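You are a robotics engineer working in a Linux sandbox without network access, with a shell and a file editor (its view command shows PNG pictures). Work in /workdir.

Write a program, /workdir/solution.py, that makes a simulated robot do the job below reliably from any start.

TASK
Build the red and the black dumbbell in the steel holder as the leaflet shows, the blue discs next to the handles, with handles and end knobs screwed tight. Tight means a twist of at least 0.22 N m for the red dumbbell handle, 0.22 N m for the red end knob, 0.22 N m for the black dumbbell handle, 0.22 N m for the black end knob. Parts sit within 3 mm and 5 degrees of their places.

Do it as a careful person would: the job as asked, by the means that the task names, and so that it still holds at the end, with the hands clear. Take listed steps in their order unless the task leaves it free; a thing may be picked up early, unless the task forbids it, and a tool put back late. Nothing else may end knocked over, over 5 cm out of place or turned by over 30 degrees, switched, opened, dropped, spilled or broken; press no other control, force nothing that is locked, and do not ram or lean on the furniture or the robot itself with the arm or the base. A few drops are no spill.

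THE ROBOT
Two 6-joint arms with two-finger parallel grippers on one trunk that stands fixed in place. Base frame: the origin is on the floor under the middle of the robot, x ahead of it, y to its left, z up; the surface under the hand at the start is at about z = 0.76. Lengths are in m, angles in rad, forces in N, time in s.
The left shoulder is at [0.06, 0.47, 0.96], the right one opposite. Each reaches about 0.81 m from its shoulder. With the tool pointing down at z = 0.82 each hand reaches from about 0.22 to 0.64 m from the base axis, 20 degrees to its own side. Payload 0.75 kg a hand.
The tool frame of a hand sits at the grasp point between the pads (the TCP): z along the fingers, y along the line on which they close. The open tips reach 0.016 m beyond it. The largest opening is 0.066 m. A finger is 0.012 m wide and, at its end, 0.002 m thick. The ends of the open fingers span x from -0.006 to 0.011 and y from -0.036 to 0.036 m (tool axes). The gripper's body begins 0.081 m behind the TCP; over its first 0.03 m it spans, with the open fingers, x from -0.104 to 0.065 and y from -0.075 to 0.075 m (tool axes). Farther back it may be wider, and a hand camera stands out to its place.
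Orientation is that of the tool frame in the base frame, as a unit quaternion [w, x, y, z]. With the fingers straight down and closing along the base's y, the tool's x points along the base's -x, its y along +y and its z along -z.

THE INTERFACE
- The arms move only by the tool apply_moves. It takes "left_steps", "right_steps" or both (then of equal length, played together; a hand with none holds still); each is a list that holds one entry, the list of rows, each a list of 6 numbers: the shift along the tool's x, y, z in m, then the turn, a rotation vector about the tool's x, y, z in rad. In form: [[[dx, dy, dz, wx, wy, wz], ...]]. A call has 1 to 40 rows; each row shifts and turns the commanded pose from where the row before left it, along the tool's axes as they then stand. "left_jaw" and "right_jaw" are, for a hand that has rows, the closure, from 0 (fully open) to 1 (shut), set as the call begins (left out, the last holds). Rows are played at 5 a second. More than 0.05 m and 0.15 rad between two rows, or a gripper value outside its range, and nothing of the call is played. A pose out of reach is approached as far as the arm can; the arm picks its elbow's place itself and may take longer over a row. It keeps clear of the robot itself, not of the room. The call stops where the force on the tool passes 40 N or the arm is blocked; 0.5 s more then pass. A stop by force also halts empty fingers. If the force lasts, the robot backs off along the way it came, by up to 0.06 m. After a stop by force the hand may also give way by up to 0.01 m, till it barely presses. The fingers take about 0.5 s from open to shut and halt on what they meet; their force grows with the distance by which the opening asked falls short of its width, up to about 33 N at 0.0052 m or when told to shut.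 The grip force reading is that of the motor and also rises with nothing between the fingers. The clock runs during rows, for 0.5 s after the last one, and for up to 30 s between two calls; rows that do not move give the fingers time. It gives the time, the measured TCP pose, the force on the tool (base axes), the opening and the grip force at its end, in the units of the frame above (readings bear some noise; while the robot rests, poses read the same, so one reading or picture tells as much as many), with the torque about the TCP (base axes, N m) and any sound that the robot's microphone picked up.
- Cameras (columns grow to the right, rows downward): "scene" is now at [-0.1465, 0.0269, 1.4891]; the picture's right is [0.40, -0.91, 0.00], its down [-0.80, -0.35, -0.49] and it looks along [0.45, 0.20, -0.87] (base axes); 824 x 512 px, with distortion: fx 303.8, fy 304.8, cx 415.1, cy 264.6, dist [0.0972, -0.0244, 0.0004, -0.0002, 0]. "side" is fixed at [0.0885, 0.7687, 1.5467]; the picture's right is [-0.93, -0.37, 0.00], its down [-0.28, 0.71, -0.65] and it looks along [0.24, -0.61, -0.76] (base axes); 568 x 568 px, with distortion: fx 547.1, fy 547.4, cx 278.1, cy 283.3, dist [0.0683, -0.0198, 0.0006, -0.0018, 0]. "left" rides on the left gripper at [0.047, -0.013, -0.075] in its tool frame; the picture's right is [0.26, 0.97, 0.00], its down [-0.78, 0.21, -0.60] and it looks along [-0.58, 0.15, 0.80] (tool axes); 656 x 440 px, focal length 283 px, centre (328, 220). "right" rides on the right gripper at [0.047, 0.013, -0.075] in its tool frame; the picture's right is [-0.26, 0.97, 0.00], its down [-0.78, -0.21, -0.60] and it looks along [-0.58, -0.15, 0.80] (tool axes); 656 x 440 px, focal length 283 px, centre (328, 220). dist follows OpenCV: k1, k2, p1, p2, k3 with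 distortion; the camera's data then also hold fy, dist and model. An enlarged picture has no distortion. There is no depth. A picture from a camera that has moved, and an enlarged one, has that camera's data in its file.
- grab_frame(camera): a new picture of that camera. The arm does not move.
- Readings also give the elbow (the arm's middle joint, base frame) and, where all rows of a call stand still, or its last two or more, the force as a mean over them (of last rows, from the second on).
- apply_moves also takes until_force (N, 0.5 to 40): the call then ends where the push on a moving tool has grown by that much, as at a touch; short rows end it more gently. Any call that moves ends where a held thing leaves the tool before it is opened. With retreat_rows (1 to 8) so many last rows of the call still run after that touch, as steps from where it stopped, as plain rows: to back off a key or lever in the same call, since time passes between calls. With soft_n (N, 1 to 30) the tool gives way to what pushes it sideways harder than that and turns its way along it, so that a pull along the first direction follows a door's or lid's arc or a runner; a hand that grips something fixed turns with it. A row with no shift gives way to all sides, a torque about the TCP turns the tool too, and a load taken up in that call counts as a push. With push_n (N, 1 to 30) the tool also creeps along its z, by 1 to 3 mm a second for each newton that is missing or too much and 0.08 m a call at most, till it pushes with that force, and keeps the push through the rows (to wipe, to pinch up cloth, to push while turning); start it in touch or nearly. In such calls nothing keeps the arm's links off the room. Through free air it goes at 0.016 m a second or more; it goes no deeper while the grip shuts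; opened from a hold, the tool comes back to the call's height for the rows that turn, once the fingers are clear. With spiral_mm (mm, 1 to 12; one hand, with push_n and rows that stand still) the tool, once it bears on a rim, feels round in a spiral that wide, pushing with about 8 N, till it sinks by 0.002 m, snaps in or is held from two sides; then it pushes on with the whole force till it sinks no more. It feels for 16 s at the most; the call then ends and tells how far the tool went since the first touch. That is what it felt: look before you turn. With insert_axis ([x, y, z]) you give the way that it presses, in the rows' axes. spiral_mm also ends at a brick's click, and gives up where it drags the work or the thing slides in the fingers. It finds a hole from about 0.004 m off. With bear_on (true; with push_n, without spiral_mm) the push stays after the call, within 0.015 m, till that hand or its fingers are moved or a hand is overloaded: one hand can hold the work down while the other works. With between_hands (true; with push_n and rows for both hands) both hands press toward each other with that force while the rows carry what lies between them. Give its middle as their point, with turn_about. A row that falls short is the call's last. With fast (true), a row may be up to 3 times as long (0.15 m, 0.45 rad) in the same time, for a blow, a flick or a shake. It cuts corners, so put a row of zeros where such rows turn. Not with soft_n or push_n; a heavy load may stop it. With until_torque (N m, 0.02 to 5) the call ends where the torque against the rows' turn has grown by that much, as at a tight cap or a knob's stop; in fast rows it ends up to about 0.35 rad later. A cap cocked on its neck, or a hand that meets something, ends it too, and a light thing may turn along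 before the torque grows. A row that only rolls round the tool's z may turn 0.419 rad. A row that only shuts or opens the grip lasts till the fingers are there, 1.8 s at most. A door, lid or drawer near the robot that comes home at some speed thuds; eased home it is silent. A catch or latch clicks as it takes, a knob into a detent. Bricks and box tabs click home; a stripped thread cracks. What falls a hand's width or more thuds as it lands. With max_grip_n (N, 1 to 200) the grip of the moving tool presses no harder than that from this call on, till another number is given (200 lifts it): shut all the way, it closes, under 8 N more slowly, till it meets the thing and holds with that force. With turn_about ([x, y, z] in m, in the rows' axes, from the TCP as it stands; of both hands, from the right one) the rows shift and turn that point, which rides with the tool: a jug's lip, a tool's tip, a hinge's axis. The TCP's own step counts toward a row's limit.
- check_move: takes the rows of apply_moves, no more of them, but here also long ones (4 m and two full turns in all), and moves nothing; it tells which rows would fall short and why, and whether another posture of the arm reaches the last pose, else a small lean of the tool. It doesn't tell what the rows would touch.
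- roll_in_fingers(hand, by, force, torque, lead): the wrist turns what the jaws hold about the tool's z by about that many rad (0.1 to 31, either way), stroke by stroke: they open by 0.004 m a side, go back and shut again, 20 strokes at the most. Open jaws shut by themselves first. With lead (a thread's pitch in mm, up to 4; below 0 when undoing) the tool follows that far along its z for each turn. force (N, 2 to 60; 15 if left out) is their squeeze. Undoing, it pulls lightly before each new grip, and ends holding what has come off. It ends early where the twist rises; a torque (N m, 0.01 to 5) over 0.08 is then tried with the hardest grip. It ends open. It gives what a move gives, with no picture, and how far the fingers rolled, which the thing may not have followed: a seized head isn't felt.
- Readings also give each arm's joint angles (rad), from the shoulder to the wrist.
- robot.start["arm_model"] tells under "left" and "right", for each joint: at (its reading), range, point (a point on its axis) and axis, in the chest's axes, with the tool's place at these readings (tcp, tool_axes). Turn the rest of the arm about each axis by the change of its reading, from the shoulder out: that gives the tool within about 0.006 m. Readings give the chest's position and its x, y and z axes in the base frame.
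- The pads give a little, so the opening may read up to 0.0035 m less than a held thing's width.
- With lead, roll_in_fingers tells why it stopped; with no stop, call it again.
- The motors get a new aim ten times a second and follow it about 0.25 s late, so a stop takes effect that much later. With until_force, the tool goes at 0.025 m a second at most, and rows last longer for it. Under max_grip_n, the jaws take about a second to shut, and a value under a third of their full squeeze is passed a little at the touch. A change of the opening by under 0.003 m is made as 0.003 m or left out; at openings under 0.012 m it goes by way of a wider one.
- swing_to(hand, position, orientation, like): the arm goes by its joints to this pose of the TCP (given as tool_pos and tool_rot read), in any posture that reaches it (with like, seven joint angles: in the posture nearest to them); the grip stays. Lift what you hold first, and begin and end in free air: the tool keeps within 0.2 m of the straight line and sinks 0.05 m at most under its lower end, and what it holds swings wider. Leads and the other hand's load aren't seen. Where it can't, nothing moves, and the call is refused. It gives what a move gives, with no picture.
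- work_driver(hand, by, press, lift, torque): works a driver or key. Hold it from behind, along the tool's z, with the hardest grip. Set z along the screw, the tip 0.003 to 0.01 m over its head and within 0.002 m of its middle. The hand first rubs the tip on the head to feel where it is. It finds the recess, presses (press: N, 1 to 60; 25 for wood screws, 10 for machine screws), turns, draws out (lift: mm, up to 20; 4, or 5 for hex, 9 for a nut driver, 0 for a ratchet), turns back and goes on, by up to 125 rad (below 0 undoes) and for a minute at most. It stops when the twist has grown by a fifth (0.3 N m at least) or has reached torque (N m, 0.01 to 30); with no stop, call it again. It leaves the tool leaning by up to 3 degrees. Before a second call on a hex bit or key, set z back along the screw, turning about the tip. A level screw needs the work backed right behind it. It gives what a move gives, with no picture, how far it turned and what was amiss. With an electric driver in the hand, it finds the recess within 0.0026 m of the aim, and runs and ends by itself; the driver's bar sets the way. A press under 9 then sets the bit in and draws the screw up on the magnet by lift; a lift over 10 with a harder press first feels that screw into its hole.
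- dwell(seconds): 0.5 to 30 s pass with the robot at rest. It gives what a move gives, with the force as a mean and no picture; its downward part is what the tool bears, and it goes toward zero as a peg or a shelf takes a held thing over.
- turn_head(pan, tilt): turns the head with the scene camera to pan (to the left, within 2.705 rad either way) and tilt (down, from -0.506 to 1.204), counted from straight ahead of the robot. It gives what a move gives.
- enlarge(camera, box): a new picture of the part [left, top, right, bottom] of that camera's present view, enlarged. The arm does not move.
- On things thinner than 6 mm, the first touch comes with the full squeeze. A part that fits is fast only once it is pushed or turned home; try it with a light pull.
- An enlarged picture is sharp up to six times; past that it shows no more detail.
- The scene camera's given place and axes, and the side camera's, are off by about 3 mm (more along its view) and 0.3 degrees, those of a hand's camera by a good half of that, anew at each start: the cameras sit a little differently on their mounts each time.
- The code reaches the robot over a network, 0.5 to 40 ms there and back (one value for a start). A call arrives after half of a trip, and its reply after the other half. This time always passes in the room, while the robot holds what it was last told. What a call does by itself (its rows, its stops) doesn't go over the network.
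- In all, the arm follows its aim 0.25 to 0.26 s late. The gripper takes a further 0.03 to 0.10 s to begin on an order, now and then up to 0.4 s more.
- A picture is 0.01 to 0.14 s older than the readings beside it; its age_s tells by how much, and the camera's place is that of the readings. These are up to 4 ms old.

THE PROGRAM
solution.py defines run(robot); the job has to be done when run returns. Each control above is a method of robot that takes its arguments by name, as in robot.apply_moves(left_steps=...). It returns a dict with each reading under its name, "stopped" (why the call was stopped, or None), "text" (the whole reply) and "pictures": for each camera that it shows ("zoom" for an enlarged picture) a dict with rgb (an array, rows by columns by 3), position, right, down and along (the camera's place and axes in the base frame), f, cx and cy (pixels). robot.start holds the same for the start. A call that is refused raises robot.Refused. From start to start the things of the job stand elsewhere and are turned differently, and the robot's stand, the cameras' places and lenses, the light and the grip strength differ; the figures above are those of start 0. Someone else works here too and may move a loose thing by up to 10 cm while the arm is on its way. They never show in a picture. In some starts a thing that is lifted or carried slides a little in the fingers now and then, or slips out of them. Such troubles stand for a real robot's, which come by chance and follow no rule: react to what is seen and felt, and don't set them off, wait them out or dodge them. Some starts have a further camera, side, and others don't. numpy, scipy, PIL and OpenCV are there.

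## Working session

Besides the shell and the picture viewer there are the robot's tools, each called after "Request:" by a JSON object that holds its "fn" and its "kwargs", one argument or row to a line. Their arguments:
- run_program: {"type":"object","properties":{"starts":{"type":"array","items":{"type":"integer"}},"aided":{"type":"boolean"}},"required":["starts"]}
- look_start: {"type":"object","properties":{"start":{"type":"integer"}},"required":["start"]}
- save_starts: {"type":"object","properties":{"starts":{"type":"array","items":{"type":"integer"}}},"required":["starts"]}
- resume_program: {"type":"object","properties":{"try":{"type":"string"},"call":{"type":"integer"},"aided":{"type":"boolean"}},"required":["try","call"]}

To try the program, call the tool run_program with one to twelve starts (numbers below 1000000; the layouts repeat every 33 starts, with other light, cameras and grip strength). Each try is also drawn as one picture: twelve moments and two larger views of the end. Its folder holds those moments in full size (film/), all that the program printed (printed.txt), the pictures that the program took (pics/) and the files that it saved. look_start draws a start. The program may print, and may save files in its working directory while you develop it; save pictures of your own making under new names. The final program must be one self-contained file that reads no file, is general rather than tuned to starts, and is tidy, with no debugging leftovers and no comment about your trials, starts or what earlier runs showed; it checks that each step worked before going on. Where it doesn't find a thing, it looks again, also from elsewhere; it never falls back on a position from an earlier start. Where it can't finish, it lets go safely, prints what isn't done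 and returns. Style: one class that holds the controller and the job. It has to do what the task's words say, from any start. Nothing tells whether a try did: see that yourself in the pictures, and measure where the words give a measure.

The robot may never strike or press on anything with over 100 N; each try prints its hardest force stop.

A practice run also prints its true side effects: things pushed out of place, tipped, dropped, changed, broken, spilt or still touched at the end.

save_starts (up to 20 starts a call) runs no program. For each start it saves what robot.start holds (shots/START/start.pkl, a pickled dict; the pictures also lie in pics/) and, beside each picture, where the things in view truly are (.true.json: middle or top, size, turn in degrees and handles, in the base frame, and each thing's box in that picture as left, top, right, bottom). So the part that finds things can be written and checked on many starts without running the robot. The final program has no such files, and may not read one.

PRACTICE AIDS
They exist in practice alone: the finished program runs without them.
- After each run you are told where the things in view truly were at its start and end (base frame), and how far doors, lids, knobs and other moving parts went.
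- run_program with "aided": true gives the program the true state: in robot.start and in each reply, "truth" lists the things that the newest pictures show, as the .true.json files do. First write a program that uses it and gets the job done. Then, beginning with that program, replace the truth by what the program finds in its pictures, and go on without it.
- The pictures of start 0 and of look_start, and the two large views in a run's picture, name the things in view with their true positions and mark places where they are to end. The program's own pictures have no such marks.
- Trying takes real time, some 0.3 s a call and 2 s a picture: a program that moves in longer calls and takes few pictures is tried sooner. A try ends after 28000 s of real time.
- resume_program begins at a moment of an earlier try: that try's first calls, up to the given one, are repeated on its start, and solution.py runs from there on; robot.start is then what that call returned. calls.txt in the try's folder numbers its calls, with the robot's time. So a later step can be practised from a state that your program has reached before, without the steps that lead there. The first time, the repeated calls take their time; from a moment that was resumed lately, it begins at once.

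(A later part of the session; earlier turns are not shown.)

```bash
cd /workdir; sed -n 1,420p dev/main.py
```

```text
"""Builds the red and the black dumbbell in the steel holder, in the order of the leaflet.

The head camera finds the parts. Each arm is then calibrated from its own camera's views of the
discs, and every grip and every fit is aimed by that camera. Parts that the arm next to the holder
cannot reach are set down for it by the other arm.
"""
from contextlib import suppress
from itertools import combinations, product
from types import SimpleNamespace as Record

import cv2
import numpy as np
from numpy.linalg import norm
from scipy.optimize import least_squares
from scipy.spatial.transform import Rotation


def rot(vector):
    return cv2.Rodrigues(np.asarray(vector, float))[0]


def rotvec(matrix):
    return Rotation.from_matrix(matrix).as_rotvec()


def wrap(angle, period=2 * np.pi):
    return (angle + period / 2) % period - period / 2


def orthonormal(matrix):
    left, _, right = np.linalg.svd(matrix)
    return left @ right


def turn_between(start, end):
    """The shortest turn from one unit vector to another, as a rotation vector."""
    axis = np.cross(start, end)
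    return axis / max(norm(axis), 1e-9) * np.arctan2(norm(axis), start @ end)


def tool_frame(yaw, lean=0.0):
    """The tool pointing down, turned by yaw, its tips leaning in the direction of yaw."""
    return rot(UP * yaw) @ DOWN @ rot([0, -lean, 0])


def yaw_and_tilt(frame):
    tilt = turn_between(UP, -frame[:, 2])
    level = rot(-tilt) @ frame @ DOWN
    return heading(level[:, 0]), tilt


def lathe(profile, sides=48):
    """Points on rings of (radius, height) round the z axis."""
    angles = (np.arange(sides) + 0.5) * 2 * np.pi / sides
    return np.vstack([np.c_[r * np.cos(angles), r * np.sin(angles), np.full(sides, z)] for r, z in profile])


def puck(radius, height, sides=48, holes=(), rod=()):
    """The shape of a chamfered disc or hexagon, with a hole's edges or a rod on top."""
    profile = [(radius - 0.002, 0), (radius, 0.002), (radius, height - 0.002), (radius - 0.002, height)]
    rod = [(r, z + height) for r, z in rod]
    details = [lathe([edge], sides) for edge in profile] + [lathe([edge]) for edge in (*holes, *rod[-1:])]
    core = radius * np.cos(np.pi / sides)
    return dict(body=lathe(profile, sides), hull=lathe(profile, sides), rings=[], details=details + [lathe(rod, 24)] if rod else details,
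                solid=[(core - 0.001, 0.0013), (core, 0.002), (core, height - 0.002), (core - 0.001, height - 0.0013), *rod],
                radius=radius, shoulder=height, height=rod[-1][1] if rod else height)


def disc(radius, height, mass):
    holes = [(0.0077, 0), (0.0065, 0.0012), (0.0065, height - 0.0012), (0.0077, height)]
    return Record(**puck(radius, height, holes=holes), grip=(0.010, 2 * radius), righting_grips=[(0.010, 2 * radius)], mass=mass)


def resting(shape, frame):
    """The way from the spot under the middle of a part that rests in this attitude to its origin."""
    points = shape.hull @ frame.T
    return -np.r_[points.mean(0)[:2], points[:, 2].min()]


def flipped(shape, pose):
    """The pose in which a part's body fills the same room the other way up."""
    return Record(pos=pose.pos + pose.frame[:, 2] * shape.shoulder, frame=pose.frame * [1, -1, -1])


def tilt_of(frame):
    return np.arccos(np.clip(frame[2, 2], -1, 1))


def heading(vector):
    return np.arctan2(vector[..., 1], vector[..., 0])


def corners(low, high):
    return np.stack(np.meshgrid(*zip(low, high)), -1).reshape(-1, 3)


def lattice(*ranges):
    """All combinations of steps, for ranges given as (half width, step)."""
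    axes = [np.arange(-round(half / step), round(half / step) + 1) * step for half, step in ranges]
    return np.stack(np.meshgrid(*axes), -1).reshape(-1, len(axes))


def project(view, points):
    seen = (points - view.pos) @ view.axes
    return view.centre + view.f * seen[..., :2] / np.maximum(seen[..., 2:], 0.005)


def sample(image, pixels):
    pixels = pixels.astype(np.float32)
    return cv2.remap(image, pixels[..., 0], pixels[..., 1], cv2.INTER_LINEAR)


UP = np.array([0.0, 0.0, 1.0])
DOWN = np.diag([-1.0, 1.0, -1.0])

# Heights and sizes in metres. A part's origin is the middle of its underside.
TABLE, TRAY, SOCKET_FLOOR, SOCKET_RIM = 0.760, 0.764, 0.7725, 0.781
SOCKET_OFFSET, HEX_FLATS, THREAD_PITCH = 0.058, 0.042, 0.00175
DISCS = ('yellow', 'green', 'blue')
LEAFLET = ('end', 'yellow', 'green', 'blue', 'handle', 'blue', 'green', 'yellow', 'knob')
# Profiles, as (radius, height).
ROD = [(0.006, 0.0001), (0.00615, 0.0537), (0.00605, 0.0646), (0.005, 0.066), (0.005, 0.067)]
RUBBER = [(0.014, 0.012), (0.0152, 0.03), (0.016, 0.062), (0.0152, 0.094), (0.014, 0.112)]
SPINDLE = [(0.02, 0.001), (0.02, 0.007), *RUBBER, (0.02, 0.117), (0.02, 0.123), (0.019, 0.124), *((r, z + 0.124) for r, z in ROD)]
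# body: the coloured piece; hull: what it rests on; rings: further edges; details: edges that only a
# close-up shows; solid: the profile that may hide these edges; shoulder: where the next part comes
# to lie; grip: the height and width at which it is carried; turning_grip: the same, for screwing it;
# righting_grips: the same, for standing it up.
KINDS = dict(
    yellow=disc(0.024, 0.015, 0.2), green=disc(0.027, 0.0175, 0.3), blue=disc(0.029, 0.020, 0.4),
    knob=Record(**puck(0.02425, 0.022, 6), grip=(0.011, HEX_FLATS), turning_grip=(0.014, HEX_FLATS),
                righting_grips=[(0.011, HEX_FLATS)], mass=0.22),
    end=Record(**puck(0.02425, 0.022, 6, rod=ROD), grip=(0.074, 0.012), mass=0.3,
               righting_grips=[(0.068, 0.012), (0.05, 0.012), (0.011, HEX_FLATS)]),
    handle=Record(body=lathe(RUBBER, 24), hull=lathe([(0.02, 0), (0.02, 0.124)]), rings=[lathe([SPINDLE[i]]) for i in (1, 8)],
                  details=[lathe([SPINDLE[i]]) for i in (0, 7, 9, -1)] + [lathe(SPINDLE[10:], 24)], solid=SPINDLE, radius=0.020,
                  shoulder=0.124, height=0.191, grip=(0.140, 0.012), turning_grip=(0.119, 0.040),
                  righting_grips=[(0.119, 0.040), (0.145, 0.012), (0.175, 0.012)], mass=0.45))
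# How far over their seats the threaded parts rest before they are screwed, and the twist that they get.
THREADS, TIGHT = dict(handle=0.0053, knob=0.0106), 0.36
HOLDER = Record(body=corners((-0.105, -0.05, 0.001), (0.105, 0.05, 0.0095)), hull=np.zeros((1, 3)), details=[], solid=[],
                rings=[lathe([(0.0338, SOCKET_RIM - TABLE)], 6) + [side * SOCKET_OFFSET, 0, 0] for side in (-1, 1)])
SOCKET = Record(body=None, rings=[lathe([(r, SOCKET_RIM - SOCKET_FLOOR)], 6) for r in (0.0338, 0.0268)], details=[], solid=[])
SOCKET_WALLS = np.vstack([lathe([(0.028, SOCKET_RIM - TABLE)], 18) + [side * SOCKET_OFFSET, 0, 0] for side in (-1, 1)])
KNOB_HOLE = Record(body=None, rings=[lathe([(0.0065, 0)])], details=[], solid=[])
ROD_TIP = Record(body=None, rings=[], details=[lathe([ROD[i]], 32) - UP * 0.067 for i in (1, 2, 4)],
                 solid=[(r, z - 0.067) for r, z in ROD])
# Attitudes in which a fallen part is looked for, and how far a fit may shift and turn from a guess.
ATTITUDES = [rot(UP * yaw) @ rot([0, tilt, 0]) for tilt, step, end in ((90, 12, 180), (70, 20, 360), (45, 30, 360), (22, 45, 360))
             for tilt, yaw in np.radians([(tilt, yaw) for yaw in range(0, end, step)])]
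STANDING, RAISED, FALLEN = np.array([[0.005, 0.005, 0, 0, 0, 0.3], [0.005, 0.005, 0.003, 0, 0, 0.3], [0.005, 0.005, 0.004, 0.12, 0.12, 0.12]])

# The arm: its moving joints, how far friction lets each lag, and the stiffness of each (N m / rad).
JOINTS = [0, 1, 3, 4, 5, 6]
DEADBAND = np.radians([0.2, 0.38, 0.42, 0.12, 0.17, 0.32])
STIFFNESS = np.array([170.0, 170.0, 170.0, 60.0, 40.0, 20.0])
BACK_OFF = np.array([1, -1, -1, 1, 1, 1])
SIDEWAYS = np.array([True, False, False, True, False, True])
RUN_UP = (1, 1, 1, 0.85, 0.7, 0.6, 0.5, 0.4, 0.3, 0.2, 0.1, 0, 0)
UPPER_ARM, FOREARM, HAND, REACH, ROLL_RANGE = 0.3058, 0.300, 0.1997, 0.592, np.radians(165)
PINCH = np.array([0.0015, 0.0, 0.008])
GRIPPER = [((-0.104, -0.075, -0.16), (0.065, 0.075, -0.081)), ((0.025, -0.035, -0.11), (0.07, 0.035, -0.058)),
           ((-0.015, -0.06, -0.081), (0.025, 0.06, -0.03)), ((-0.006, -0.042, -0.03), (0.015, 0.042, 0.016))]
# Expected size of the calibration's terms: joint offsets, shift and tilt of the arm's base,
# shift and tilt of its camera.
FIT_SPREAD = np.repeat([0.05, 0.05, 0.006, 0.006, 0.002, 0.003], 3)
LEANS, MOST_LEAN = np.radians([0, 8, 14, 20, 26, 32, -14, -26]), np.radians(38)
HEXAGON = np.arange(6) * np.pi / 3
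ATTEMPTS = 7


class DumbbellBuilder:
    def __init__(self, robot):
        self.robot, self.reply, self.troubles = robot, robot.start, (RuntimeError, ValueError, robot.Refused)
        self.arms = {name: self.new_arm(name) for name in ('left', 'right')}
        self.parts, self.holder, self.bare_table, self.felt = [], None, [], []
        self.towers = {colour: Record(colour=colour, parts=[], side=0) for colour in ('red', 'black')}

    # ---------------------------------------------------------------- arm model

    def new_arm(self, name):
        model, chest = self.reply['arm_model'][name], np.array(self.reply['chest position'])
        axes, points = np.array(model['axis'])[JOINTS], np.array(model['point'])[JOINTS] + chest
        arm = Record(name=name, at=np.array(model['at'])[JOINTS], axes=axes / norm(axes, axis=1)[:, None],
                     points=points, shoulder=points[1], tcp=np.array(model['tcp']) + chest,
                     frame=orthonormal(np.array(model['tool_axes']).T), fit=np.zeros(18),
                     lead=np.zeros(6), mounts=[], camera=None, held=None, parked=False)
        arm.aim = arm.anchor = self.joints(arm)
        return arm

    def chain(self, arm, q):
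        """The TCP's place and axes, and the Jacobian, at these joint angles."""
        turn, shift, axes, points = np.eye(3), np.zeros(3), [], []
        for axis, point, angle in zip(arm.axes, arm.points, q - arm.at):
            axes.append(turn @ axis)
            points.append(turn @ point + shift)
            step = rot(axis * angle)
            shift, turn = shift + turn @ (point - step @ point), turn @ step
        pos, axes = turn @ arm.tcp + shift, np.array(axes)
        return pos, turn @ arm.frame, np.vstack([np.cross(axes, pos - np.array(points)).T, axes.T])

    def inverse(self, arm, pos, frame, q):
        for _ in range(40):
            here, axes, jacobian = self.chain(arm, q)
            miss = np.r_[pos - here, rotvec(frame @ axes.T)]
            if norm(miss) < 1e-7:
                return q
            step = np.linalg.solve(jacobian.T @ jacobian + 1e-8 * np.eye(6), jacobian.T @ miss)
            q = q + step * min(1, 0.4 / abs(step).max())
        raise RuntimeError(f'the {arm.name} arm cannot reach {np.round(pos, 3)}')

    def joints(self, arm):
        """The joints' readings, made finer by the tool's pose unless the elbow is straight."""
        q, (w, x, y, z) = np.array(self.reply[arm.name + '_joint angles'])[JOINTS], self.reply[arm.name + '_tool_rot']
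        if q[2] < 0.4:
            return q
        return self.inverse(arm, np.array(self.reply[arm.name + '_tool_pos']), Rotation.from_quat([x, y, z, w]).as_matrix(), q)

    def pose(self, arm, q=None, fit=None):
        """Where the tool truly is when the joints read q."""
        q, fit = self.joints(arm) if q is None else q, arm.fit if fit is None else fit
        pos, frame, _ = self.chain(arm, q + fit[:6])
        tilt = rot(fit[9:12])
        return tilt @ (pos - arm.shoulder) + arm.shoulder + fit[6:9], tilt @ frame

    def joints_for(self, arm, pos, frame, near):
        back = rot(-arm.fit[9:12])
        pos = back @ (pos - arm.shoulder - arm.fit[6:9]) + arm.shoulder
        return self.inverse(arm, pos, back @ frame, near + arm.fit[:6]) - arm.fit[:6]

    def sag(self, arm, q):
        """How far the joints must be led to carry what the hand holds."""
        mass = arm.held.part.shape.mass if arm.held else 0.0
        return self.chain(arm, q)[2][2] * 9.81 * mass / STIFFNESS

    def bearing(self, arm, pos):
        return heading(pos - arm.shoulder)

    def overreach(self, arm, pos, frame):
        return norm(pos - HAND * frame[..., 2] - arm.shoulder - arm.fit[6:9], axis=-1) - REACH

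    def within_reach(self, arm, points, frames, anchor=np.zeros(3)):
        """Tool poses with the tool's point `anchor` at the points, leant outward as far as reach demands."""
        points, frames = np.reshape(points, (-1, 3)), np.array(frames).reshape(-1, 3, 3)
        bearing = self.bearing(arm, points)
        outward = np.c_[np.sin(bearing), -np.cos(bearing), np.zeros(len(points))]
        for _ in range(8):
            excess = np.clip(self.overreach(arm, points - frames @ anchor, frames), 0, 0.03)
            if excess.max() < 0.0003:
                break
            frames = Rotation.from_rotvec(outward * excess[:, None] / (0.85 * (HAND + anchor[2]))).as_matrix() @ frames
        return points - frames @ anchor, frames

    # ---------------------------------------------------------------- motion

    def command(self, arm, aims, jaw=None, **options):
        """Leads the joints through the aims; tells why it stopped, if it did. Rows hold four decimals."""
        rows, (pos, frame, _) = [], self.chain(arm, arm.aim)
        for aim in aims:
            end, axes, _ = self.chain(arm, aim)
            count = int(max(norm(end - pos) / 0.045, norm(rotvec(frame.T @ axes)) / 0.14)) + 1
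            for q in np.linspace(arm.aim, aim, count + 1)[1:]:
                end, axes, _ = self.chain(arm, q)
                row = np.r_[frame.T @ (end - pos), rotvec(frame.T @ axes)].round(4)
                pos, frame = pos + frame @ row[:3], frame @ rot(row[3:])
                rows.append(row.tolist())
            arm.aim = aim
        arm.aim = self.inverse(arm, pos, frame, arm.aim)
        if jaw is not None:
            options[arm.name + '_jaw'] = jaw
        arm.parked = False
        for first in range(0, len(rows), 40):
            self.reply = self.robot.apply_moves(**{arm.name + '_steps': [rows[first:first + 40]]}, **options)
            if self.reply['stopped']:
                arm.aim = arm.anchor = self.joints(arm)
                arm.lead = np.zeros(6)
                break
        if arm.held and self.gap(arm) < arm.held.gap - 0.008:
            (pos, frame), part = self.pose(arm), arm.held.part
            part.pos, part.frame = np.r_[(pos + frame @ arm.held.pos)[:2], TRAY], np.eye(3)
            part.lost, arm.held = True, None
            raise RuntimeError(f'the {part.name} slipped out of the {arm.name} hand')
        if self.reply['stopped'] and 'until_torque' not in options:
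            raise RuntimeError(f'the {arm.name} arm was stopped: {self.reply["stopped"]}')
        return self.reply['stopped']

    def follow(self, arm, poses, **options):
        """Takes the tool through true poses, leading each joint by its friction and its load."""
        aims = []
        for pos, frame in poses:
            goal = self.joints_for(arm, pos, frame, arm.anchor)
            moved = abs(goal - arm.anchor) > 0.001
            arm.lead = np.where(moved, np.sign(goal - arm.anchor) * DEADBAND, arm.lead)
            arm.anchor = np.where(moved, goal, arm.anchor)
            aims.append(goal + arm.lead + self.sag(arm, goal))
        return self.command(arm, aims + aims[-1:], **options)

    def settle(self, arm):
        """In free air the motors' aim, which no reading tells, lies within the friction of the joints."""
        q = arm.anchor = self.joints(arm)
        arm.lead = np.clip(arm.aim - self.sag(arm, q) - q, -DEADBAND, DEADBAND)
        arm.aim = q + arm.lead + self.sag(arm, q)

    def line(self, arm, start, end, step=0.03):
        """Poses on a straight line; the hand turns the way round that its wrist allows."""
        (pos0, frame0), (pos1, frame1) = start, end
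        (yaw0, tilt0), (yaw1, tilt1) = yaw_and_tilt(frame0), yaw_and_tilt(frame1)
        yaw0, yaw1 = (self.bearing(arm, p) + wrap(y - self.bearing(arm, p)) for p, y in ((pos0, yaw0), (pos1, yaw1)))
        count = int(max(norm(pos1 - pos0) / step, np.hypot(yaw1 - yaw0, norm(tilt1 - tilt0)) / 0.12)) + 1
        share = np.linspace(0, 1, count + 1)[1:, None]
        frames = Rotation.from_rotvec(tilt0 + share * (tilt1 - tilt0)) * Rotation.from_rotvec(UP * (yaw0 + share * (yaw1 - yaw0)))
        return self.within_reach(arm, pos0 + share * (pos1 - pos0), frames.as_matrix() @ DOWN)

    def glide(self, arm, pos, frame, step=0.015):
        self.follow(arm, zip(*self.line(arm, self.pose(arm), (pos, frame), step)))
        self.settle(arm)

    def align(self, arm, pos, frame, tolerance):
        """Comes to rest on a pose from above.

        The joints stick, so those that move the hand sideways and those that move it up and out
        each repeat the same run-up until they have stopped in the right place."""
        point = arm.held.pos if arm.held else PINCH
        goal = self.joints_for(arm, pos, frame, self.joints(arm))
        rising = np.linalg.solve(self.chain(arm, goal)[2], [0, 0, 0.012, 0, 0, 0])
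        side = np.where(abs(rising) > DEADBAND / 2, np.sign(rising), BACK_OFF)
        back, sag = side * np.clip(abs(rising), 3 * DEADBAND, 0.1), self.sag(arm, goal)
        arm.lead, astray, q = np.where(SIDEWAYS, 0, -side * DEADBAND), np.ones(6, bool), goal
        for attempt in range(10):
            end = np.where(astray, goal - side * DEADBAND, q + arm.lead) + sag
            self.command(arm, [end + astray * back * share for share in RUN_UP])
            q = self.joints(arm)
            here, axes = self.pose(arm, q)
            miss = (here + axes @ point - pos - frame @ point) @ rot(UP * self.bearing(arm, pos))
            out, across, up = abs(miss) > np.array([1, 1, 3]) * tolerance * (1 + attempt / 8)
            tried, astray = astray, np.where(SIDEWAYS, across, out or up)
            arm.aim = arm.aim + tried * (q - goal) * np.where(astray, 0.9 if attempt == 0 else 0.5, 1)
            if not astray.any():
                break
        arm.anchor = q

    def plumb(self, arm, height, step=0.003):
        """Takes the TCP straight up or down to a height; gives how far above that it stays."""
        pos, frame = self.pose(arm, arm.anchor)
        heights = np.linspace(pos[2], height, int(abs(height - pos[2]) / step) + 2)[1:]
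        points = np.array([[pos[0], pos[1], z] for z in heights])
        self.follow(arm, zip(*self.within_reach(arm, points, [frame] * len(points))))
        return self.pose(arm)[0][2] - height

    def sink(self, arm, height, slack, step=0.0015):
        """Goes down to a height, and presses on gently while it lags; tells whether it came within `slack`."""
        for extra in (0, 0.003, 0.006):
            lag = self.plumb(arm, height - extra, step) - extra
            if lag < slack or self.reply[arm.name + '_ft_force'][2] > 15:
                break
        return lag < slack

    def gap(self, arm):
        return self.reply[arm.name + '_finger_gap']

    def open_hand(self, arm):
        for _ in range(3):
            self.command(arm, [arm.aim] * 2, jaw=0, max_grip_n=200)
            if self.gap(arm) > 0.063:
                break

    def shut_hand(self, arm, force=200):
        for _ in range(4):
            self.command(arm, [arm.aim] * 2, jaw=1, max_grip_n=force)
            if self.reply[arm.name + '_grasp_force'] > min(15, 0.7 * force):
                break

    # ---------------------------------------------------------------- room to move

    def obstacles(self, ignore=(), above=0.0):
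        """Rows of x, y, z and radius for the trays' pins, all that was felt, the sockets, the parts and the things behind the work."""
        rows = [[*(part.slot + UP * 0.01), 0.007] for part in self.parts if norm(part.slot - part.pos) > 0.01] + self.felt
        rows += [[*point, 0.005] for point in self.holder.pos + SOCKET_WALLS @ self.holder.frame.T]
        for part in self.parts:
            if not any(part is other for other in [*ignore, *(arm.held.part for arm in self.arms.values() if arm.held)]):
                shape, bulge = part.shape, UP * np.sin(tilt_of(part.frame))
                for top, radius in ((shape.shoulder, shape.radius), (shape.height, 0.006)):
                    rows += [[*(part.pos + part.frame[:, 2] * h + bulge * radius), radius] for h in np.arange(top, 0, -0.025)]
        back = max(part.slot[0] for part in self.parts) + 0.11
        rows += [[back + 0.4 * (z - TABLE), y, z, 0.01] for z in (0.86, 0.89, 0.92, 0.95, 0.98)
                 for y in self.holder.pos[1] + np.arange(-0.24, 0.25, 0.04)]
        return np.reshape([row for row in rows if row[2] > above], (-1, 4))

    def surroundings(self):
        """The obstacles for a hand on its way. Away from the work, other things may stand anywhere on the table."""
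        places = [0.5, 0.05, TABLE + 0.17] + lattice((0.24, 0.08), (0.72, 0.08), (0, 1))
        work = np.array([self.holder.pos] + [part.slot for part in self.parts])
        places = places[norm(places[:, None, :2] - work[:, :2], axis=2).min(1) > 0.18]
        return np.vstack([self.obstacles(above=TRAY + 0.03), np.c_[places, np.full(len(places), 0.05)]])

    def forearm(self, arm, positions, frames):
        """For each tool pose, the wrist and the way to it from the elbow."""
        wrist = positions - HAND * frames[..., 2]
        span = norm(wrist - arm.shoulder, axis=1)[:, None]
        along = (wrist - arm.shoulder) / span
        upward = UP - along * along[:, 2:]
        rise = np.sqrt(np.maximum(UPPER_ARM * FOREARM - span ** 2 / 4, 0))
        return wrist, along * span / 2 - upward / norm(upward, axis=1)[:, None] * rise

    def clearance(self, arm, positions, frames, obstacles):
        """For each tool pose, the least distance of gripper, load and forearm from the obstacles."""
        points, radii = obstacles[:, :3], obstacles[:, 3]
        local = (points - positions[:, None]) @ frames
        boxes = [(low, high, 0.0) for low, high in GRIPPER]
        if arm.held:
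            shape, held = arm.held.part.shape, arm.held
            for h in np.arange(0, shape.shoulder, 0.025):
                foot = held.pos + held.frame[:, 2] * h
                boxes.append((foot - 0.025 * UP, foot, shape.radius))
        least = np.full(len(positions), np.inf)
        for low, high, rounding in boxes:
            outside = np.maximum(np.array(low) - local, local - high)
            sideways = np.hypot(*np.maximum(outside[..., :2], 0).transpose(2, 0, 1)) + np.minimum(outside[..., :2].max(-1), 0)
            least = np.minimum(least, np.maximum(sideways - radii - rounding, outside[..., 2]).min(1, initial=1))
        wrist, forearm = self.forearm(arm, positions, frames)
```

```bash
cd /workdir; sed -n 420,830p dev/main.py
```

```text
        wrist, forearm = self.forearm(arm, positions, frames)
        offset = points - (wrist - forearm)[:, None]
        share = np.clip(offset @ forearm[..., None] / FOREARM ** 2, 0, 1)
        return np.minimum(least, (norm(offset - share * forearm[:, None], axis=2) - radii - 0.04).min(1, initial=1))

    def travel(self, arm, pos, frame):
        """Moves from one pose in free air to another, over or round whatever stands between them."""
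        start, axes = self.pose(arm)
        obstacles = self.surroundings()
        hang = 1.15 * norm(arm.held.pos) if arm.held else 0.016
        across = np.cross(UP, pos - start) / max(norm((pos - start)[:2]), 1e-6)
        best = (np.inf, None)
        for height in np.arange(TRAY + 0.05 + hang, 1.12 + hang / 2, 0.03):
            first, last = (np.r_[p[:2], max(p[2], height)] for p in (start, pos))
            climb = first[2] - start[2] + last[2] - pos[2]
            for swerve in (0, 0.06, -0.06, 0.12, -0.12, 0.18, -0.18):
                if climb + abs(swerve) > best[0]:
                    continue
                points, frames = self.line(arm, (first, axes), (last, frame), 0.03 / (1 + 8 * abs(swerve)))
                bow = np.sin(np.linspace(0, np.pi, len(points) + 1)[1:, None]) * across * swerve
                points, frames = self.within_reach(arm, points + bow, frames)
                reach = norm((points - arm.shoulder)[:, :2], axis=1)
                room = self.clearance(arm, points, frames, obstacles)
                cost = (climb + abs(swerve) + 20 * np.maximum(0.03 - room, 0).max() + 4 * np.maximum(0.03 - room, 0).mean()
                        + 20 * max(0.2 - reach.min(), 0) + 2 * max(0.85 + frames[:, 2, 2].max(), 0))
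                if cost < best[0]:
                    best = (cost, first, last, list(zip(points, frames)))
        _, first, last, poses = best
        rise = list(zip(*self.line(arm, (start, axes), (first, axes), 0.02)))
        descent = list(zip(*self.line(arm, (last, frame), (pos, frame), 0.02)))
        self.follow(arm, rise + poses + descent)
        self.settle(arm)

    def park(self, arm):
        if not arm.parked:
            pos = arm.shoulder + [0.24, 0.13 * np.sign(arm.shoulder[1]), 0.14]
            if self.parts:
                self.travel(arm, pos, tool_frame(0))
            else:
                start, axes = self.pose(arm)
                self.glide(arm, np.r_[start[:2], max(start[2], pos[2])], axes, 0.03)
                self.glide(arm, pos, tool_frame(0), 0.04)
            arm.parked = True

    def strain(self, arm, point, rise, frames, obstacles):
        """For each attitude of the tool, the cost of having its pinch at a point and up to `rise` above.

        It grows near the end of the reach, near obstacles and the table, and with the wrist straight or bent hard.
        The least room that the tool has there is given along with it."""
        cost, least, body = 0, np.inf, np.vstack([corners(*box) for box in GRIPPER[:2]])
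        for height in (0, rise):
            positions = point + UP * height - frames @ PINCH
            excess = self.overreach(arm, positions, frames)
            room = np.minimum(self.clearance(arm, positions, frames, obstacles), positions[:, 2] + (frames[:, 2] @ body.T).min(1) - TABLE)
            bend = np.arccos(np.clip((self.forearm(arm, positions, frames)[1] * frames[..., 2]).sum(1) / FOREARM, -1, 1))
            cost = (cost + 1000 * np.maximum(excess, 0) + 20 * np.maximum(excess + 0.015, 0)
                    + 3000 * np.maximum(0.018 - room, 0) ** 2 + 30 * np.maximum(abs(bend - 1.2) - 0.85, 0))
            least = np.minimum(least, room)
        return cost, least

    def posture(self, arm, point, rise, lean, obstacles, yaws=None):
        """The best of these yaws, or of all, for the tool to have its pinch at a point; with its cost."""
        bearing = self.bearing(arm, point)
        rolls = np.radians(np.arange(-150, 151, 15)) if yaws is None else wrap(np.asarray(yaws) - bearing)
        frames = np.array([tool_frame(bearing + roll, lean) for roll in rolls])
        cost, room = self.strain(arm, point, rise, frames, obstacles)
        cost += 0.1 * abs(rolls) + abs(lean) + 6 * lean ** 2 + 100 * (abs(rolls) > ROLL_RANGE - abs(lean) / 3)
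        return Record(arm=arm, cost=cost.min(), room=room[cost.argmin()], yaw=bearing + rolls[cost.argmin()], lean=lean)

    def station(self, arm, place, distance, roll, lean=0.0):
        """Takes the hand's camera to about this distance over a place, or higher where something is in the way."""
        frame = tool_frame(self.bearing(arm, place) + roll, lean)
        pos = place - frame @ [0.047 - 0.3 * distance, 0, distance - 0.075]
        while self.clearance(arm, *self.within_reach(arm, pos, frame), self.surroundings())[0] < 0.03 and pos[2] < 1.1:
            pos = pos + UP * 0.03
        self.travel(arm, pos, frame)

    # ---------------------------------------------------------------- seeing

    def look(self, camera, around=None, width=None):
        """A picture with its camera; enlarged to `width` pixels round a pixel if these are given."""
        if around is None:
            picture = self.robot.grab_frame(camera=camera)['pictures'][camera]
        else:
            full = np.array(self.robot.start['pictures'][camera]['rgb'].shape[1::-1])
            size = np.round(full * min(width / full[0], 1))
            corner = np.clip(np.round(around - size / 2), 0, full - size)
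            box = [int(v) for v in (*corner, *(corner + size))]
            picture = self.robot.enlarge(camera=camera, box=box)['pictures']['zoom']
        view = self.new_view(picture)
        if camera in self.arms:
            arm = self.arms[camera]
            view.q, view.gap = self.joints(arm), self.gap(arm)
            pos, frame, _ = self.chain(arm, view.q)
            view.mount = np.c_[frame.T @ view.axes, frame.T @ (view.pos - pos)]
            arm.mounts.append(view.mount)
            if around is None:
                arm.camera = Record(mount=view.mount, f=view.f, centre=view.centre, size=view.clear.shape)
            self.hide_fingers(self.on_tool(arm, view), view.gap)
            view = self.in_room(arm, view)
        return view

    def new_view(self, picture):
        rgb = picture['rgb']
        smooth = cv2.GaussianBlur(rgb, (0, 0), 0.7)
        hue, saturation, value = cv2.cvtColor(smooth, cv2.COLOR_RGB2HSV).astype(int).transpose(2, 0, 1)
        light = np.percentile(value, 80)
        wood = (hue > 11) & (hue < 27) & (saturation > 45) & (saturation < 125) & (value > 0.5 * light)
        warmth = (smooth[..., 0] - smooth[..., 2].astype(float)) / (smooth.sum(2) + 1)
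        wood_warmth, wood_saturation = (np.median(warmth[wood]), np.median(saturation[wood])) if wood.mean() > 0.05 else (0.12, 85)
        masks = dict(yellow=(hue > 17) & (hue < 36) & (saturation > wood_saturation + 55) & (value > 55),
                     green=(hue > 48) & (hue < 85) & (saturation > 85) & (value > 30),
                     blue=(hue > 100) & (hue < 122) & (saturation > 105) & (value > 45),
                     red=((hue < 7) | (hue > 168)) & (saturation > 105) & (value > 35),
                     black=np.clip(np.log(0.75 * light / (value + 1)), 0, 1.2) * (saturation < 90),
                     steel=(warmth < wood_warmth - 0.06) & (saturation < 90))
        return Record(image=rgb.astype(np.float32), masks={k: m.astype(np.float32) for k, m in dict(masks, wood=wood).items()},
                      clear=np.ones(rgb.shape[:2], np.float32), f=picture['f'], pos=np.array(picture['position']),
                      centre=np.array([picture['cx'], picture['cy']]) - 0.5,
                      axes=orthonormal(np.stack([picture['right'], picture['down'], picture['along']], 1)))

    def on_tool(self, arm, view, fit=None, mount=None):
        """A hand camera's view in the tool's frame."""
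        fit, mount = arm.fit if fit is None else fit, np.mean(arm.mounts, 0) if mount is None else mount
        return Record(**{**vars(view), 'pos': mount[:, 3] + fit[12:15], 'axes': rot(fit[15:18]) @ mount[:, :3]})

    def in_room(self, arm, view, fit=None):
        """A hand camera's view in the base frame."""
        view, (pos, frame) = self.on_tool(arm, view, fit, view.mount), self.pose(arm, view.q, fit)
        view.pos, view.axes = pos + frame @ view.pos, frame @ view.axes
        return view

    def close_up(self, arm, point, size):
        """An enlarged picture by the hand's camera, `size` metres wide, round a point."""
        camera = self.in_room(arm, Record(**vars(arm.camera), q=self.joints(arm)))
        width = camera.f * size / max((point - camera.pos) @ camera.axes[:, 2], 0.05)
        return self.look(arm.name, project(camera, point), max(width, 110))

    def hide(self, view, points, layer=None):
        """Blanks the part of a picture that a convex thing covers."""
        cv2.fillConvexPoly(view.clear if layer is None else layer, cv2.convexHull(project(view, points).astype(np.int32)), 0.0)

    def hide_fingers(self, view, gap):
        finger = np.vstack([corners((-0.002, 0, 0.016), (0.008, 0.003, 0.016)), corners((-0.012, 0, -0.04), (0.027, 0.025, -0.04))])
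        for side in (-1, 1):
            self.hide(view, (finger + [0, gap / 2, 0]) * [1, side, 1])

    def hide_column(self, view, pos, frame, radius, low, high):
        self.hide(view, lathe([(radius, low), (radius, high)], 16) @ frame.T + pos)

    def search(self, view, shape, colour, places, frames):
        """Scores a shape that rests at many places: its colour should fill its outline and stop there.

        Gives (score, origin, frame) for the best poses that differ."""
        mask, rows = view.masks[colour], [np.zeros(13)]
        blurred, angles = cv2.blur(mask, (9, 9)), np.arange(16) * np.pi / 8
        for frame in frames:
            points = shape.body[::3 if len(shape.body) > 24 else 1] @ frame.T
            origins = places + resting(shape, frame)
            origins = origins[sample(blurred, project(view, origins + points.mean(0))[None])[0] > 0.25]
            if len(origins) == 0:
                continue
            pixels = project(view, origins[:, None] + points)
            extreme = (pixels @ np.array([np.cos(angles), np.sin(angles)])).argmax(1)
            vertices = np.take_along_axis(pixels, extreme[..., None], 1)
            sides = np.roll(vertices, -1, 1) - vertices
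            lengths = norm(sides, axis=2) + 1e-9
            margin = 0.005 * view.f / norm(origins - view.pos, axis=1)[:, None, None]
            outward = sides[..., ::-1] * [1, -1] / lengths[..., None] * margin
            score = 0
            for share in (1 / 6, 1 / 2, 5 / 6):
                rim = vertices + sides * share
                score = score + (sample(mask, rim - outward * 0.6) + sample(mask, rim - outward * 1.6)
                                 - sample(mask, rim + outward * 0.6) - sample(mask, rim + outward * 1.6)) / 6
            rows.append(np.c_[(score * lengths).sum(1) / lengths.sum(1), origins, np.tile(frame.ravel(), (len(origins), 1))])
        rows, peaks = np.vstack(rows), []
        while rows[:, 0].max() > 0.25 and len(peaks) < 10:
            best = rows[rows[:, 0].argmax()].copy()
            peaks.append((best[0], best[1:4], best[4:].reshape(3, 3)))
            rows[np.hypot(norm(rows[:, 1:4] - best[1:4], axis=1), 0.1 * norm(rows[:, 6::3] - best[6::3], axis=1)) < 0.03, 0] = 0
        return peaks

    def edges(self, view, pixels, normals, reach, colour):
        """Seeks the edge along each normal; with a colour, only where that colour ends."""
        steps = np.arange(-np.ceil(reach) - 3, np.ceil(reach) + 3.1, 0.5)
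        lines = pixels[:, None] + normals[:, None] * steps[:, None]
        profile = sample(view.image, lines)
        if colour not in (None, 'black'):
            profile -= profile.mean(2, keepdims=True)
        strength = norm(profile[:, 7:-5] - profile[:, 5:-7], axis=2)
        valid = strength > 3
        if colour:
            inside = sample(view.masks[colour], lines)
            valid &= inside[:, 1:-11] - inside[:, 11:-1] > (0.3 if colour == 'black' else 0.5)
        best, row = np.clip((strength * valid).argmax(1), 1, strength.shape[1] - 2), np.arange(len(pixels))
        before, peak, after = strength[row, best - 1], strength[row, best], strength[row, best + 1]
        offset = steps[6:-6][best] + np.clip((before - after) / (before - 2 * peak + after - 1e-6) / 4, -0.5, 0.5)
        visible = (sample(view.clear, lines) > 0.5).all(1)
        return pixels + normals * offset[:, None], valid[row, best] & visible, visible

    def contour(self, view, shape, points, pos, frame, count):
        """Evenly spread points on a ring or on a body's outline, with their outward normals in the picture.

        Those that the shape itself hides are left out."""
        pixels = project(view, points @ frame.T + pos)
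        is_ring = np.ptp(points[:, 2]) == 0
        first = np.arange(len(points)) if is_ring else cv2.convexHull(pixels.astype(np.float32), returnPoints=False)[:, 0]
        second = np.roll(first, -1)
        sides = pixels[second] - pixels[first]
        lengths = norm(sides, axis=1) + 1e-9
        normals = sides[:, ::-1] * [1, -1] / lengths[:, None]
        normals *= np.sign(((pixels[first] - pixels.mean(0)) * normals).sum(1))[:, None]
        ends = np.cumsum(lengths)
        marks = (np.arange(count) + 0.5) / count * ends[-1]
        side = np.searchsorted(ends, marks)
        share = ((ends[side] - marks) / lengths[side])[:, None]
        points, normals = points[first[side]] * share + points[second[side]] * (1 - share), normals[side]
        if not shape.solid:
            return points, normals
        sight = (view.pos - pos) @ frame - points
        rays = points[:, None] + sight[:, None] / norm(sight, axis=1)[:, None, None] * np.linspace(0.03, 0.44, 60)[:, None] ** 2
        radii, heights = np.transpose(shape.solid)
        seen = (norm(rays[..., :2], axis=2) > np.interp(rays[..., 2], heights, radii, 0, 0) - 0.0003).all(1)
        return points[seen], normals[seen]

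    def curves(self, shape, colour, fine):
        """The edges of a shape to look for: points, how many samples, and the colour inside.

        Without a colour every edge counts; with one, the rings join in once the fit is fine."""
        further = shape.rings + shape.details if colour is None else shape.rings if fine else []
        return [(shape.body, 96, colour)] * (shape.body is not None) + [(points, 72 if np.ptp(points[:, 2]) else 36, None) for points in further]

    def track(self, view, shape, colour, pos, frame, spread, reach, pivot=0.0):
        """Fits a shape to the edges within `reach` of it. `spread` tells how far it may shift, and turn
        about the point on its axis at the height `pivot`.

        The support of the result is the share of its visible edges that are found in the picture."""
        pivot, change = UP * pivot, np.zeros(6)
        scale = view.f / max(((pos + frame @ pivot) - view.pos) @ view.axes[:, 2], 0.03)

        def moved(change):
            turned = rot(change[3:] * spread[3:]) @ frame
            return pos + frame @ pivot + change[:3] * spread[:3] - turned @ pivot, turned

        def misses(change):
            place, turned = moved(change)
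            return ((project(view, points @ turned.T + place) - pixels) * normals).sum(1)

        for distance in (reach, reach * 0.6, reach * 0.3, 0.001, 0.0005) if colour else (reach, reach * 0.6):
            (place, turned), matches, in_sight = moved(change), [(np.zeros((0, 3)), np.zeros((0, 2)), np.zeros((0, 2)))], 0
            for curve, count, inside in self.curves(shape, colour, distance <= 0.001):
                points, normals = self.contour(view, shape, curve, place, turned, count)
                if len(points) == 0:
                    continue
                pixels, good, visible = self.edges(view, project(view, points @ turned.T + place), normals,
                                                   max(distance * scale, 1.5), inside)
                matches.append((points[good], pixels[good], normals[good]))
                in_sight += visible.sum()
            points, pixels, normals = (np.vstack(column) for column in zip(*matches))
            if len(points) < 16:
                return Record(pos=pos, frame=frame, support=0.0)
            softness = max(0.6, distance * scale / 6)
            change = least_squares(lambda c: np.r_[np.arcsinh(misses(c) / softness), c], change, loss='soft_l1', max_nfev=15).x
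        close = abs(misses(change)) < max(1.0, (0.0003 if colour else 0.00015) * scale)
        place, turned = moved(change)
        return Record(pos=place, frame=turned, support=close.sum() / max(in_sight, 40),
                      points=points[close], pixels=pixels[close], normals=normals[close])

    def sweep(self, view, shape, pos, frame, shifts, turns, blur, spread, pivot=0.0):
        """Tries all these shifts and turns of a shape against the edges of a close-up, and refines the best.

        The score of the result tells how well the picture's edges run along the shape's, from 0 to 1;
        its evidence grows with every edge that is there and falls with every one that is not."""
        sigma = max(blur * view.f / ((pos - view.pos) @ view.axes[:, 2]), 0.8)
        smooth = cv2.GaussianBlur(view.image, (0, 0), sigma)
        right, down = (cv2.Sobel(smooth, cv2.CV_32F, *order) * sigma / 8 for order in ((1, 0), (0, 1)))
        weight = view.clear / ((right ** 2 + down ** 2).sum(2) + 3)
        grain = np.dstack([(right ** 2 - down ** 2).sum(2) * weight, 2 * (right * down).sum(2) * weight, view.clear])

        def tally(pos, frame, shifts):
            found = [self.contour(view, shape, curve, pos, frame, count) for curve, count, _ in self.curves(shape, None, True)]
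            points, (x, y) = np.vstack([points for points, _ in found]), np.vstack([normals for _, normals in found]).T
            values = sample(grain, project(view, points @ frame.T + pos + shifts[:, None]))
            return values[..., 0] @ (x * x - y * y) + values[..., 1] @ (2 * x * y), np.maximum(values[..., 2].sum(1), 0.4 * len(x))

        best = (-np.inf, pos, frame)
        for turn in turns:
            turned = rot(turn) @ frame
            place = pos + (frame - turned)[:, 2] * pivot
            found, sought = tally(place, turned, shifts)
            merit = found - 0.2 * sought
            best = max(best, (merit.max(), place + shifts[merit.argmax()], turned), key=lambda tried: tried[0])
        fit = self.track(view, shape, None, best[1], best[2], spread, 2 * blur, pivot)
        found, sought = np.ravel(tally(fit.pos, fit.frame, np.zeros((1, 3))))
        fit.score, fit.evidence = found / sought, found - 0.4 * sought
        return fit

    # ---------------------------------------------------------------- survey and calibration

    def overview(self, attempt=0):
        """The head camera's picture of the work, with both arms out of the way."""
        for arm in self.arms.values():
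            self.park(arm)
        middle = np.array([0.42, self.holder.pos[1] if self.holder else 0.04, TABLE])
        self.reply = self.robot.turn_head(pan=0.8 * middle[1] + 0.15 * np.sin(2 * attempt), tilt=0.9)
        view = self.new_view(self.robot.grab_frame(camera='scene')['pictures']['scene'])
        return self.look('scene', project(view, middle), view.f * (1.4 + 0.15 * attempt))

    def table_grid(self, z, step, depth=0.2):
        return [0.425, 0.05, z] + lattice((depth, step), (0.65, step), (0, 1))

    def spot_holder(self, view):
        """Once the holder is known, it is sought only near its place. What is built on it hides some of its edges."""
        places, guesses, fits = self.table_grid(TABLE, 0.007), [], []
        if self.holder:
            places, guesses = places[norm(places - self.holder.pos, axis=1) < 0.14], [(1, self.holder.pos, self.holder.frame)]
        guesses += self.search(view, HOLDER, 'steel', places, [rot(UP * yaw) for yaw in np.radians(np.arange(0, 180, 7.5))])
        for _, place, frame in guesses:
            if self.holder and frame[:, 0] @ self.holder.frame[:, 0] < 0:
                frame = frame @ rot(UP * np.pi)
            seen = Record(**{**vars(view), 'clear': view.clear.copy()})
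            for part in (part for part in self.parts if part.mounted):
                self.hide(seen, place + (part.pos + part.shape.hull - self.holder.pos) @ self.holder.frame @ frame.T)
            fits.append(self.track(seen, HOLDER, 'steel', place, frame, np.array([0.01, 0.01, 0, 0, 0, 0.1]), 0.008))
        return max((fit for fit in fits if fit.support > 0.55), key=lambda fit: fit.support, default=None)

    def spot_bare_table(self, view):
        """Places on the table with nothing but wood around them."""
        places = self.table_grid(TABLE, 0.025)
        wood = sample(view.masks['wood'], project(view, places[:, None] + lathe([(r, 0) for r in (0.01, 0.025, 0.04, 0.05)], 24)))
        return list(places[wood.mean(1) > 0.98])

    def spot(self, view, kind, colour, places, frames=(np.eye(3),), spread=STANDING):
        """All that looks like a part of this kind and colour, the likeliest first."""
        shape, found = KINDS[kind], []
        for score, place, frame in self.search(view, shape, colour, places, frames):
            away = (place - view.pos) * [1, 1, 0] / norm((place - view.pos)[:2])
            fits = [self.track(view, shape, colour, place + away * shift, frame @ rot(UP * spin), spread, 0.005, shape.shoulder / 2)
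                    for spin in ((0, np.pi / 6) if kind in ('end', 'knob') else (0,))
                    for shift in ((-0.007, 0, 0.007, 0.014) if kind == 'handle' else (0,))]
            fit = max(fits, key=lambda fit: fit.support)
            fit.score = (score + 3 * fit.support) / 4
            if fit.score > 0.5:
                found.append(fit)
        return sorted(found, key=lambda fit: -fit.score)

    def rod_contrast(self, view, pos):
        """How much stands out over a hexagon: an end has a rod there, a knob has nothing."""
        across = np.cross(UP, pos - view.pos)
        points = pos + UP * np.linspace(0.03, 0.085, 20)[:, None, None] + np.linspace(-0.008, 0.008, 13)[:, None] * across / norm(across)
        return abs(np.diff(sample(view.image, project(view, points)), axis=1)).mean()

    def identify(self, view):
        """Names the eighteen parts in an overview; gives nothing unless all are seen."""
        parts, middles, grid = [], {}, self.table_grid(TRAY, 0.0041)

        def add(kind, colour, owner, fit):
            name = f'{kind} disc of the {owner} dumbbell' if kind in DISCS else f'{colour} {kind}'
            parts.append(Record(name=name, kind=kind, shape=KINDS[kind], colour=colour, owner=owner, pos=fit.pos,
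                                frame=fit.frame, slot=fit.pos, lost=False, mounted=False, missed=[]))

        discs = {colour: self.spot(view, colour, colour, grid)[:4] for colour in DISCS}
        if any(len(fits) < 4 for fits in discs.values()):
            return []
        for colour in self.towers:
            handles, hexagons = ([fit for fit in self.spot(view, kind, colour, grid)
                                  if min(norm(fit.pos - disc.pos) for fits in discs.values() for disc in fits) < 0.2]
                                 for kind in ('handle', 'knob'))
            if len(handles) < 1 or len(hexagons) < 2:
                return []
            knob, end = sorted(hexagons[:2], key=lambda fit: self.rod_contrast(view, fit.pos))
            for kind, fit in (('end', end), ('handle', handles[0]), ('knob', knob)):
                add(kind, colour, colour, fit)
            middles[colour] = (end.pos + handles[0].pos + knob.pos) / 3
        for colour, fits in discs.items():
            fits.sort(key=lambda fit: fit.pos @ (middles['black'] - middles['red']))
            for owner, fit in zip(('red', 'red', 'black', 'black'), fits):
                add(colour, colour, owner, fit)
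        return parts

    def survey(self):
        for attempt in range(4):
            view = self.overview(attempt)
            self.holder = self.spot_holder(view)
            self.parts = self.identify(view) if self.holder else []
            if self.parts:
                self.bare_table = self.spot_bare_table(view)
                return
        raise RuntimeError('the holder and the eighteen parts were not all found')

    def review(self):
        """Looks the table over again. It follows the holder, and notes which loose parts have left their places."""
        for attempt in range(3):
            view = self.overview(attempt)
            self.bare_table, found = self.spot_bare_table(view), self.spot_holder(view)
            if found:
                break
        if found and norm(found.pos - self.holder.pos) > 0.008:
            turn = found.frame @ self.holder.frame.T
            for part in (part for part in self.parts if part.mounted):
                part.pos, part.frame = found.pos + turn @ (part.pos - self.holder.pos), turn @ part.frame
            self.holder = found
        for part in self.resting_parts():
            places = part.pos + lattice((0.008, 0.004), (0.008, 0.004), (0, 1))
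            part.lost = not any(norm(fit.pos - part.pos) < 0.012 for fit in self.spot(view, part.kind, part.colour, places))

    def resting_parts(self):
        """The loose parts that stand in known places with nothing on top of them."""
        held = [arm.held.part for arm in self.arms.values() if arm.held]
        loose = [part for part in self.parts if not (part.mounted or part.lost or any(part is other for other in held))]
        return [part for part in loose if tilt_of(part.frame) < 0.1
```

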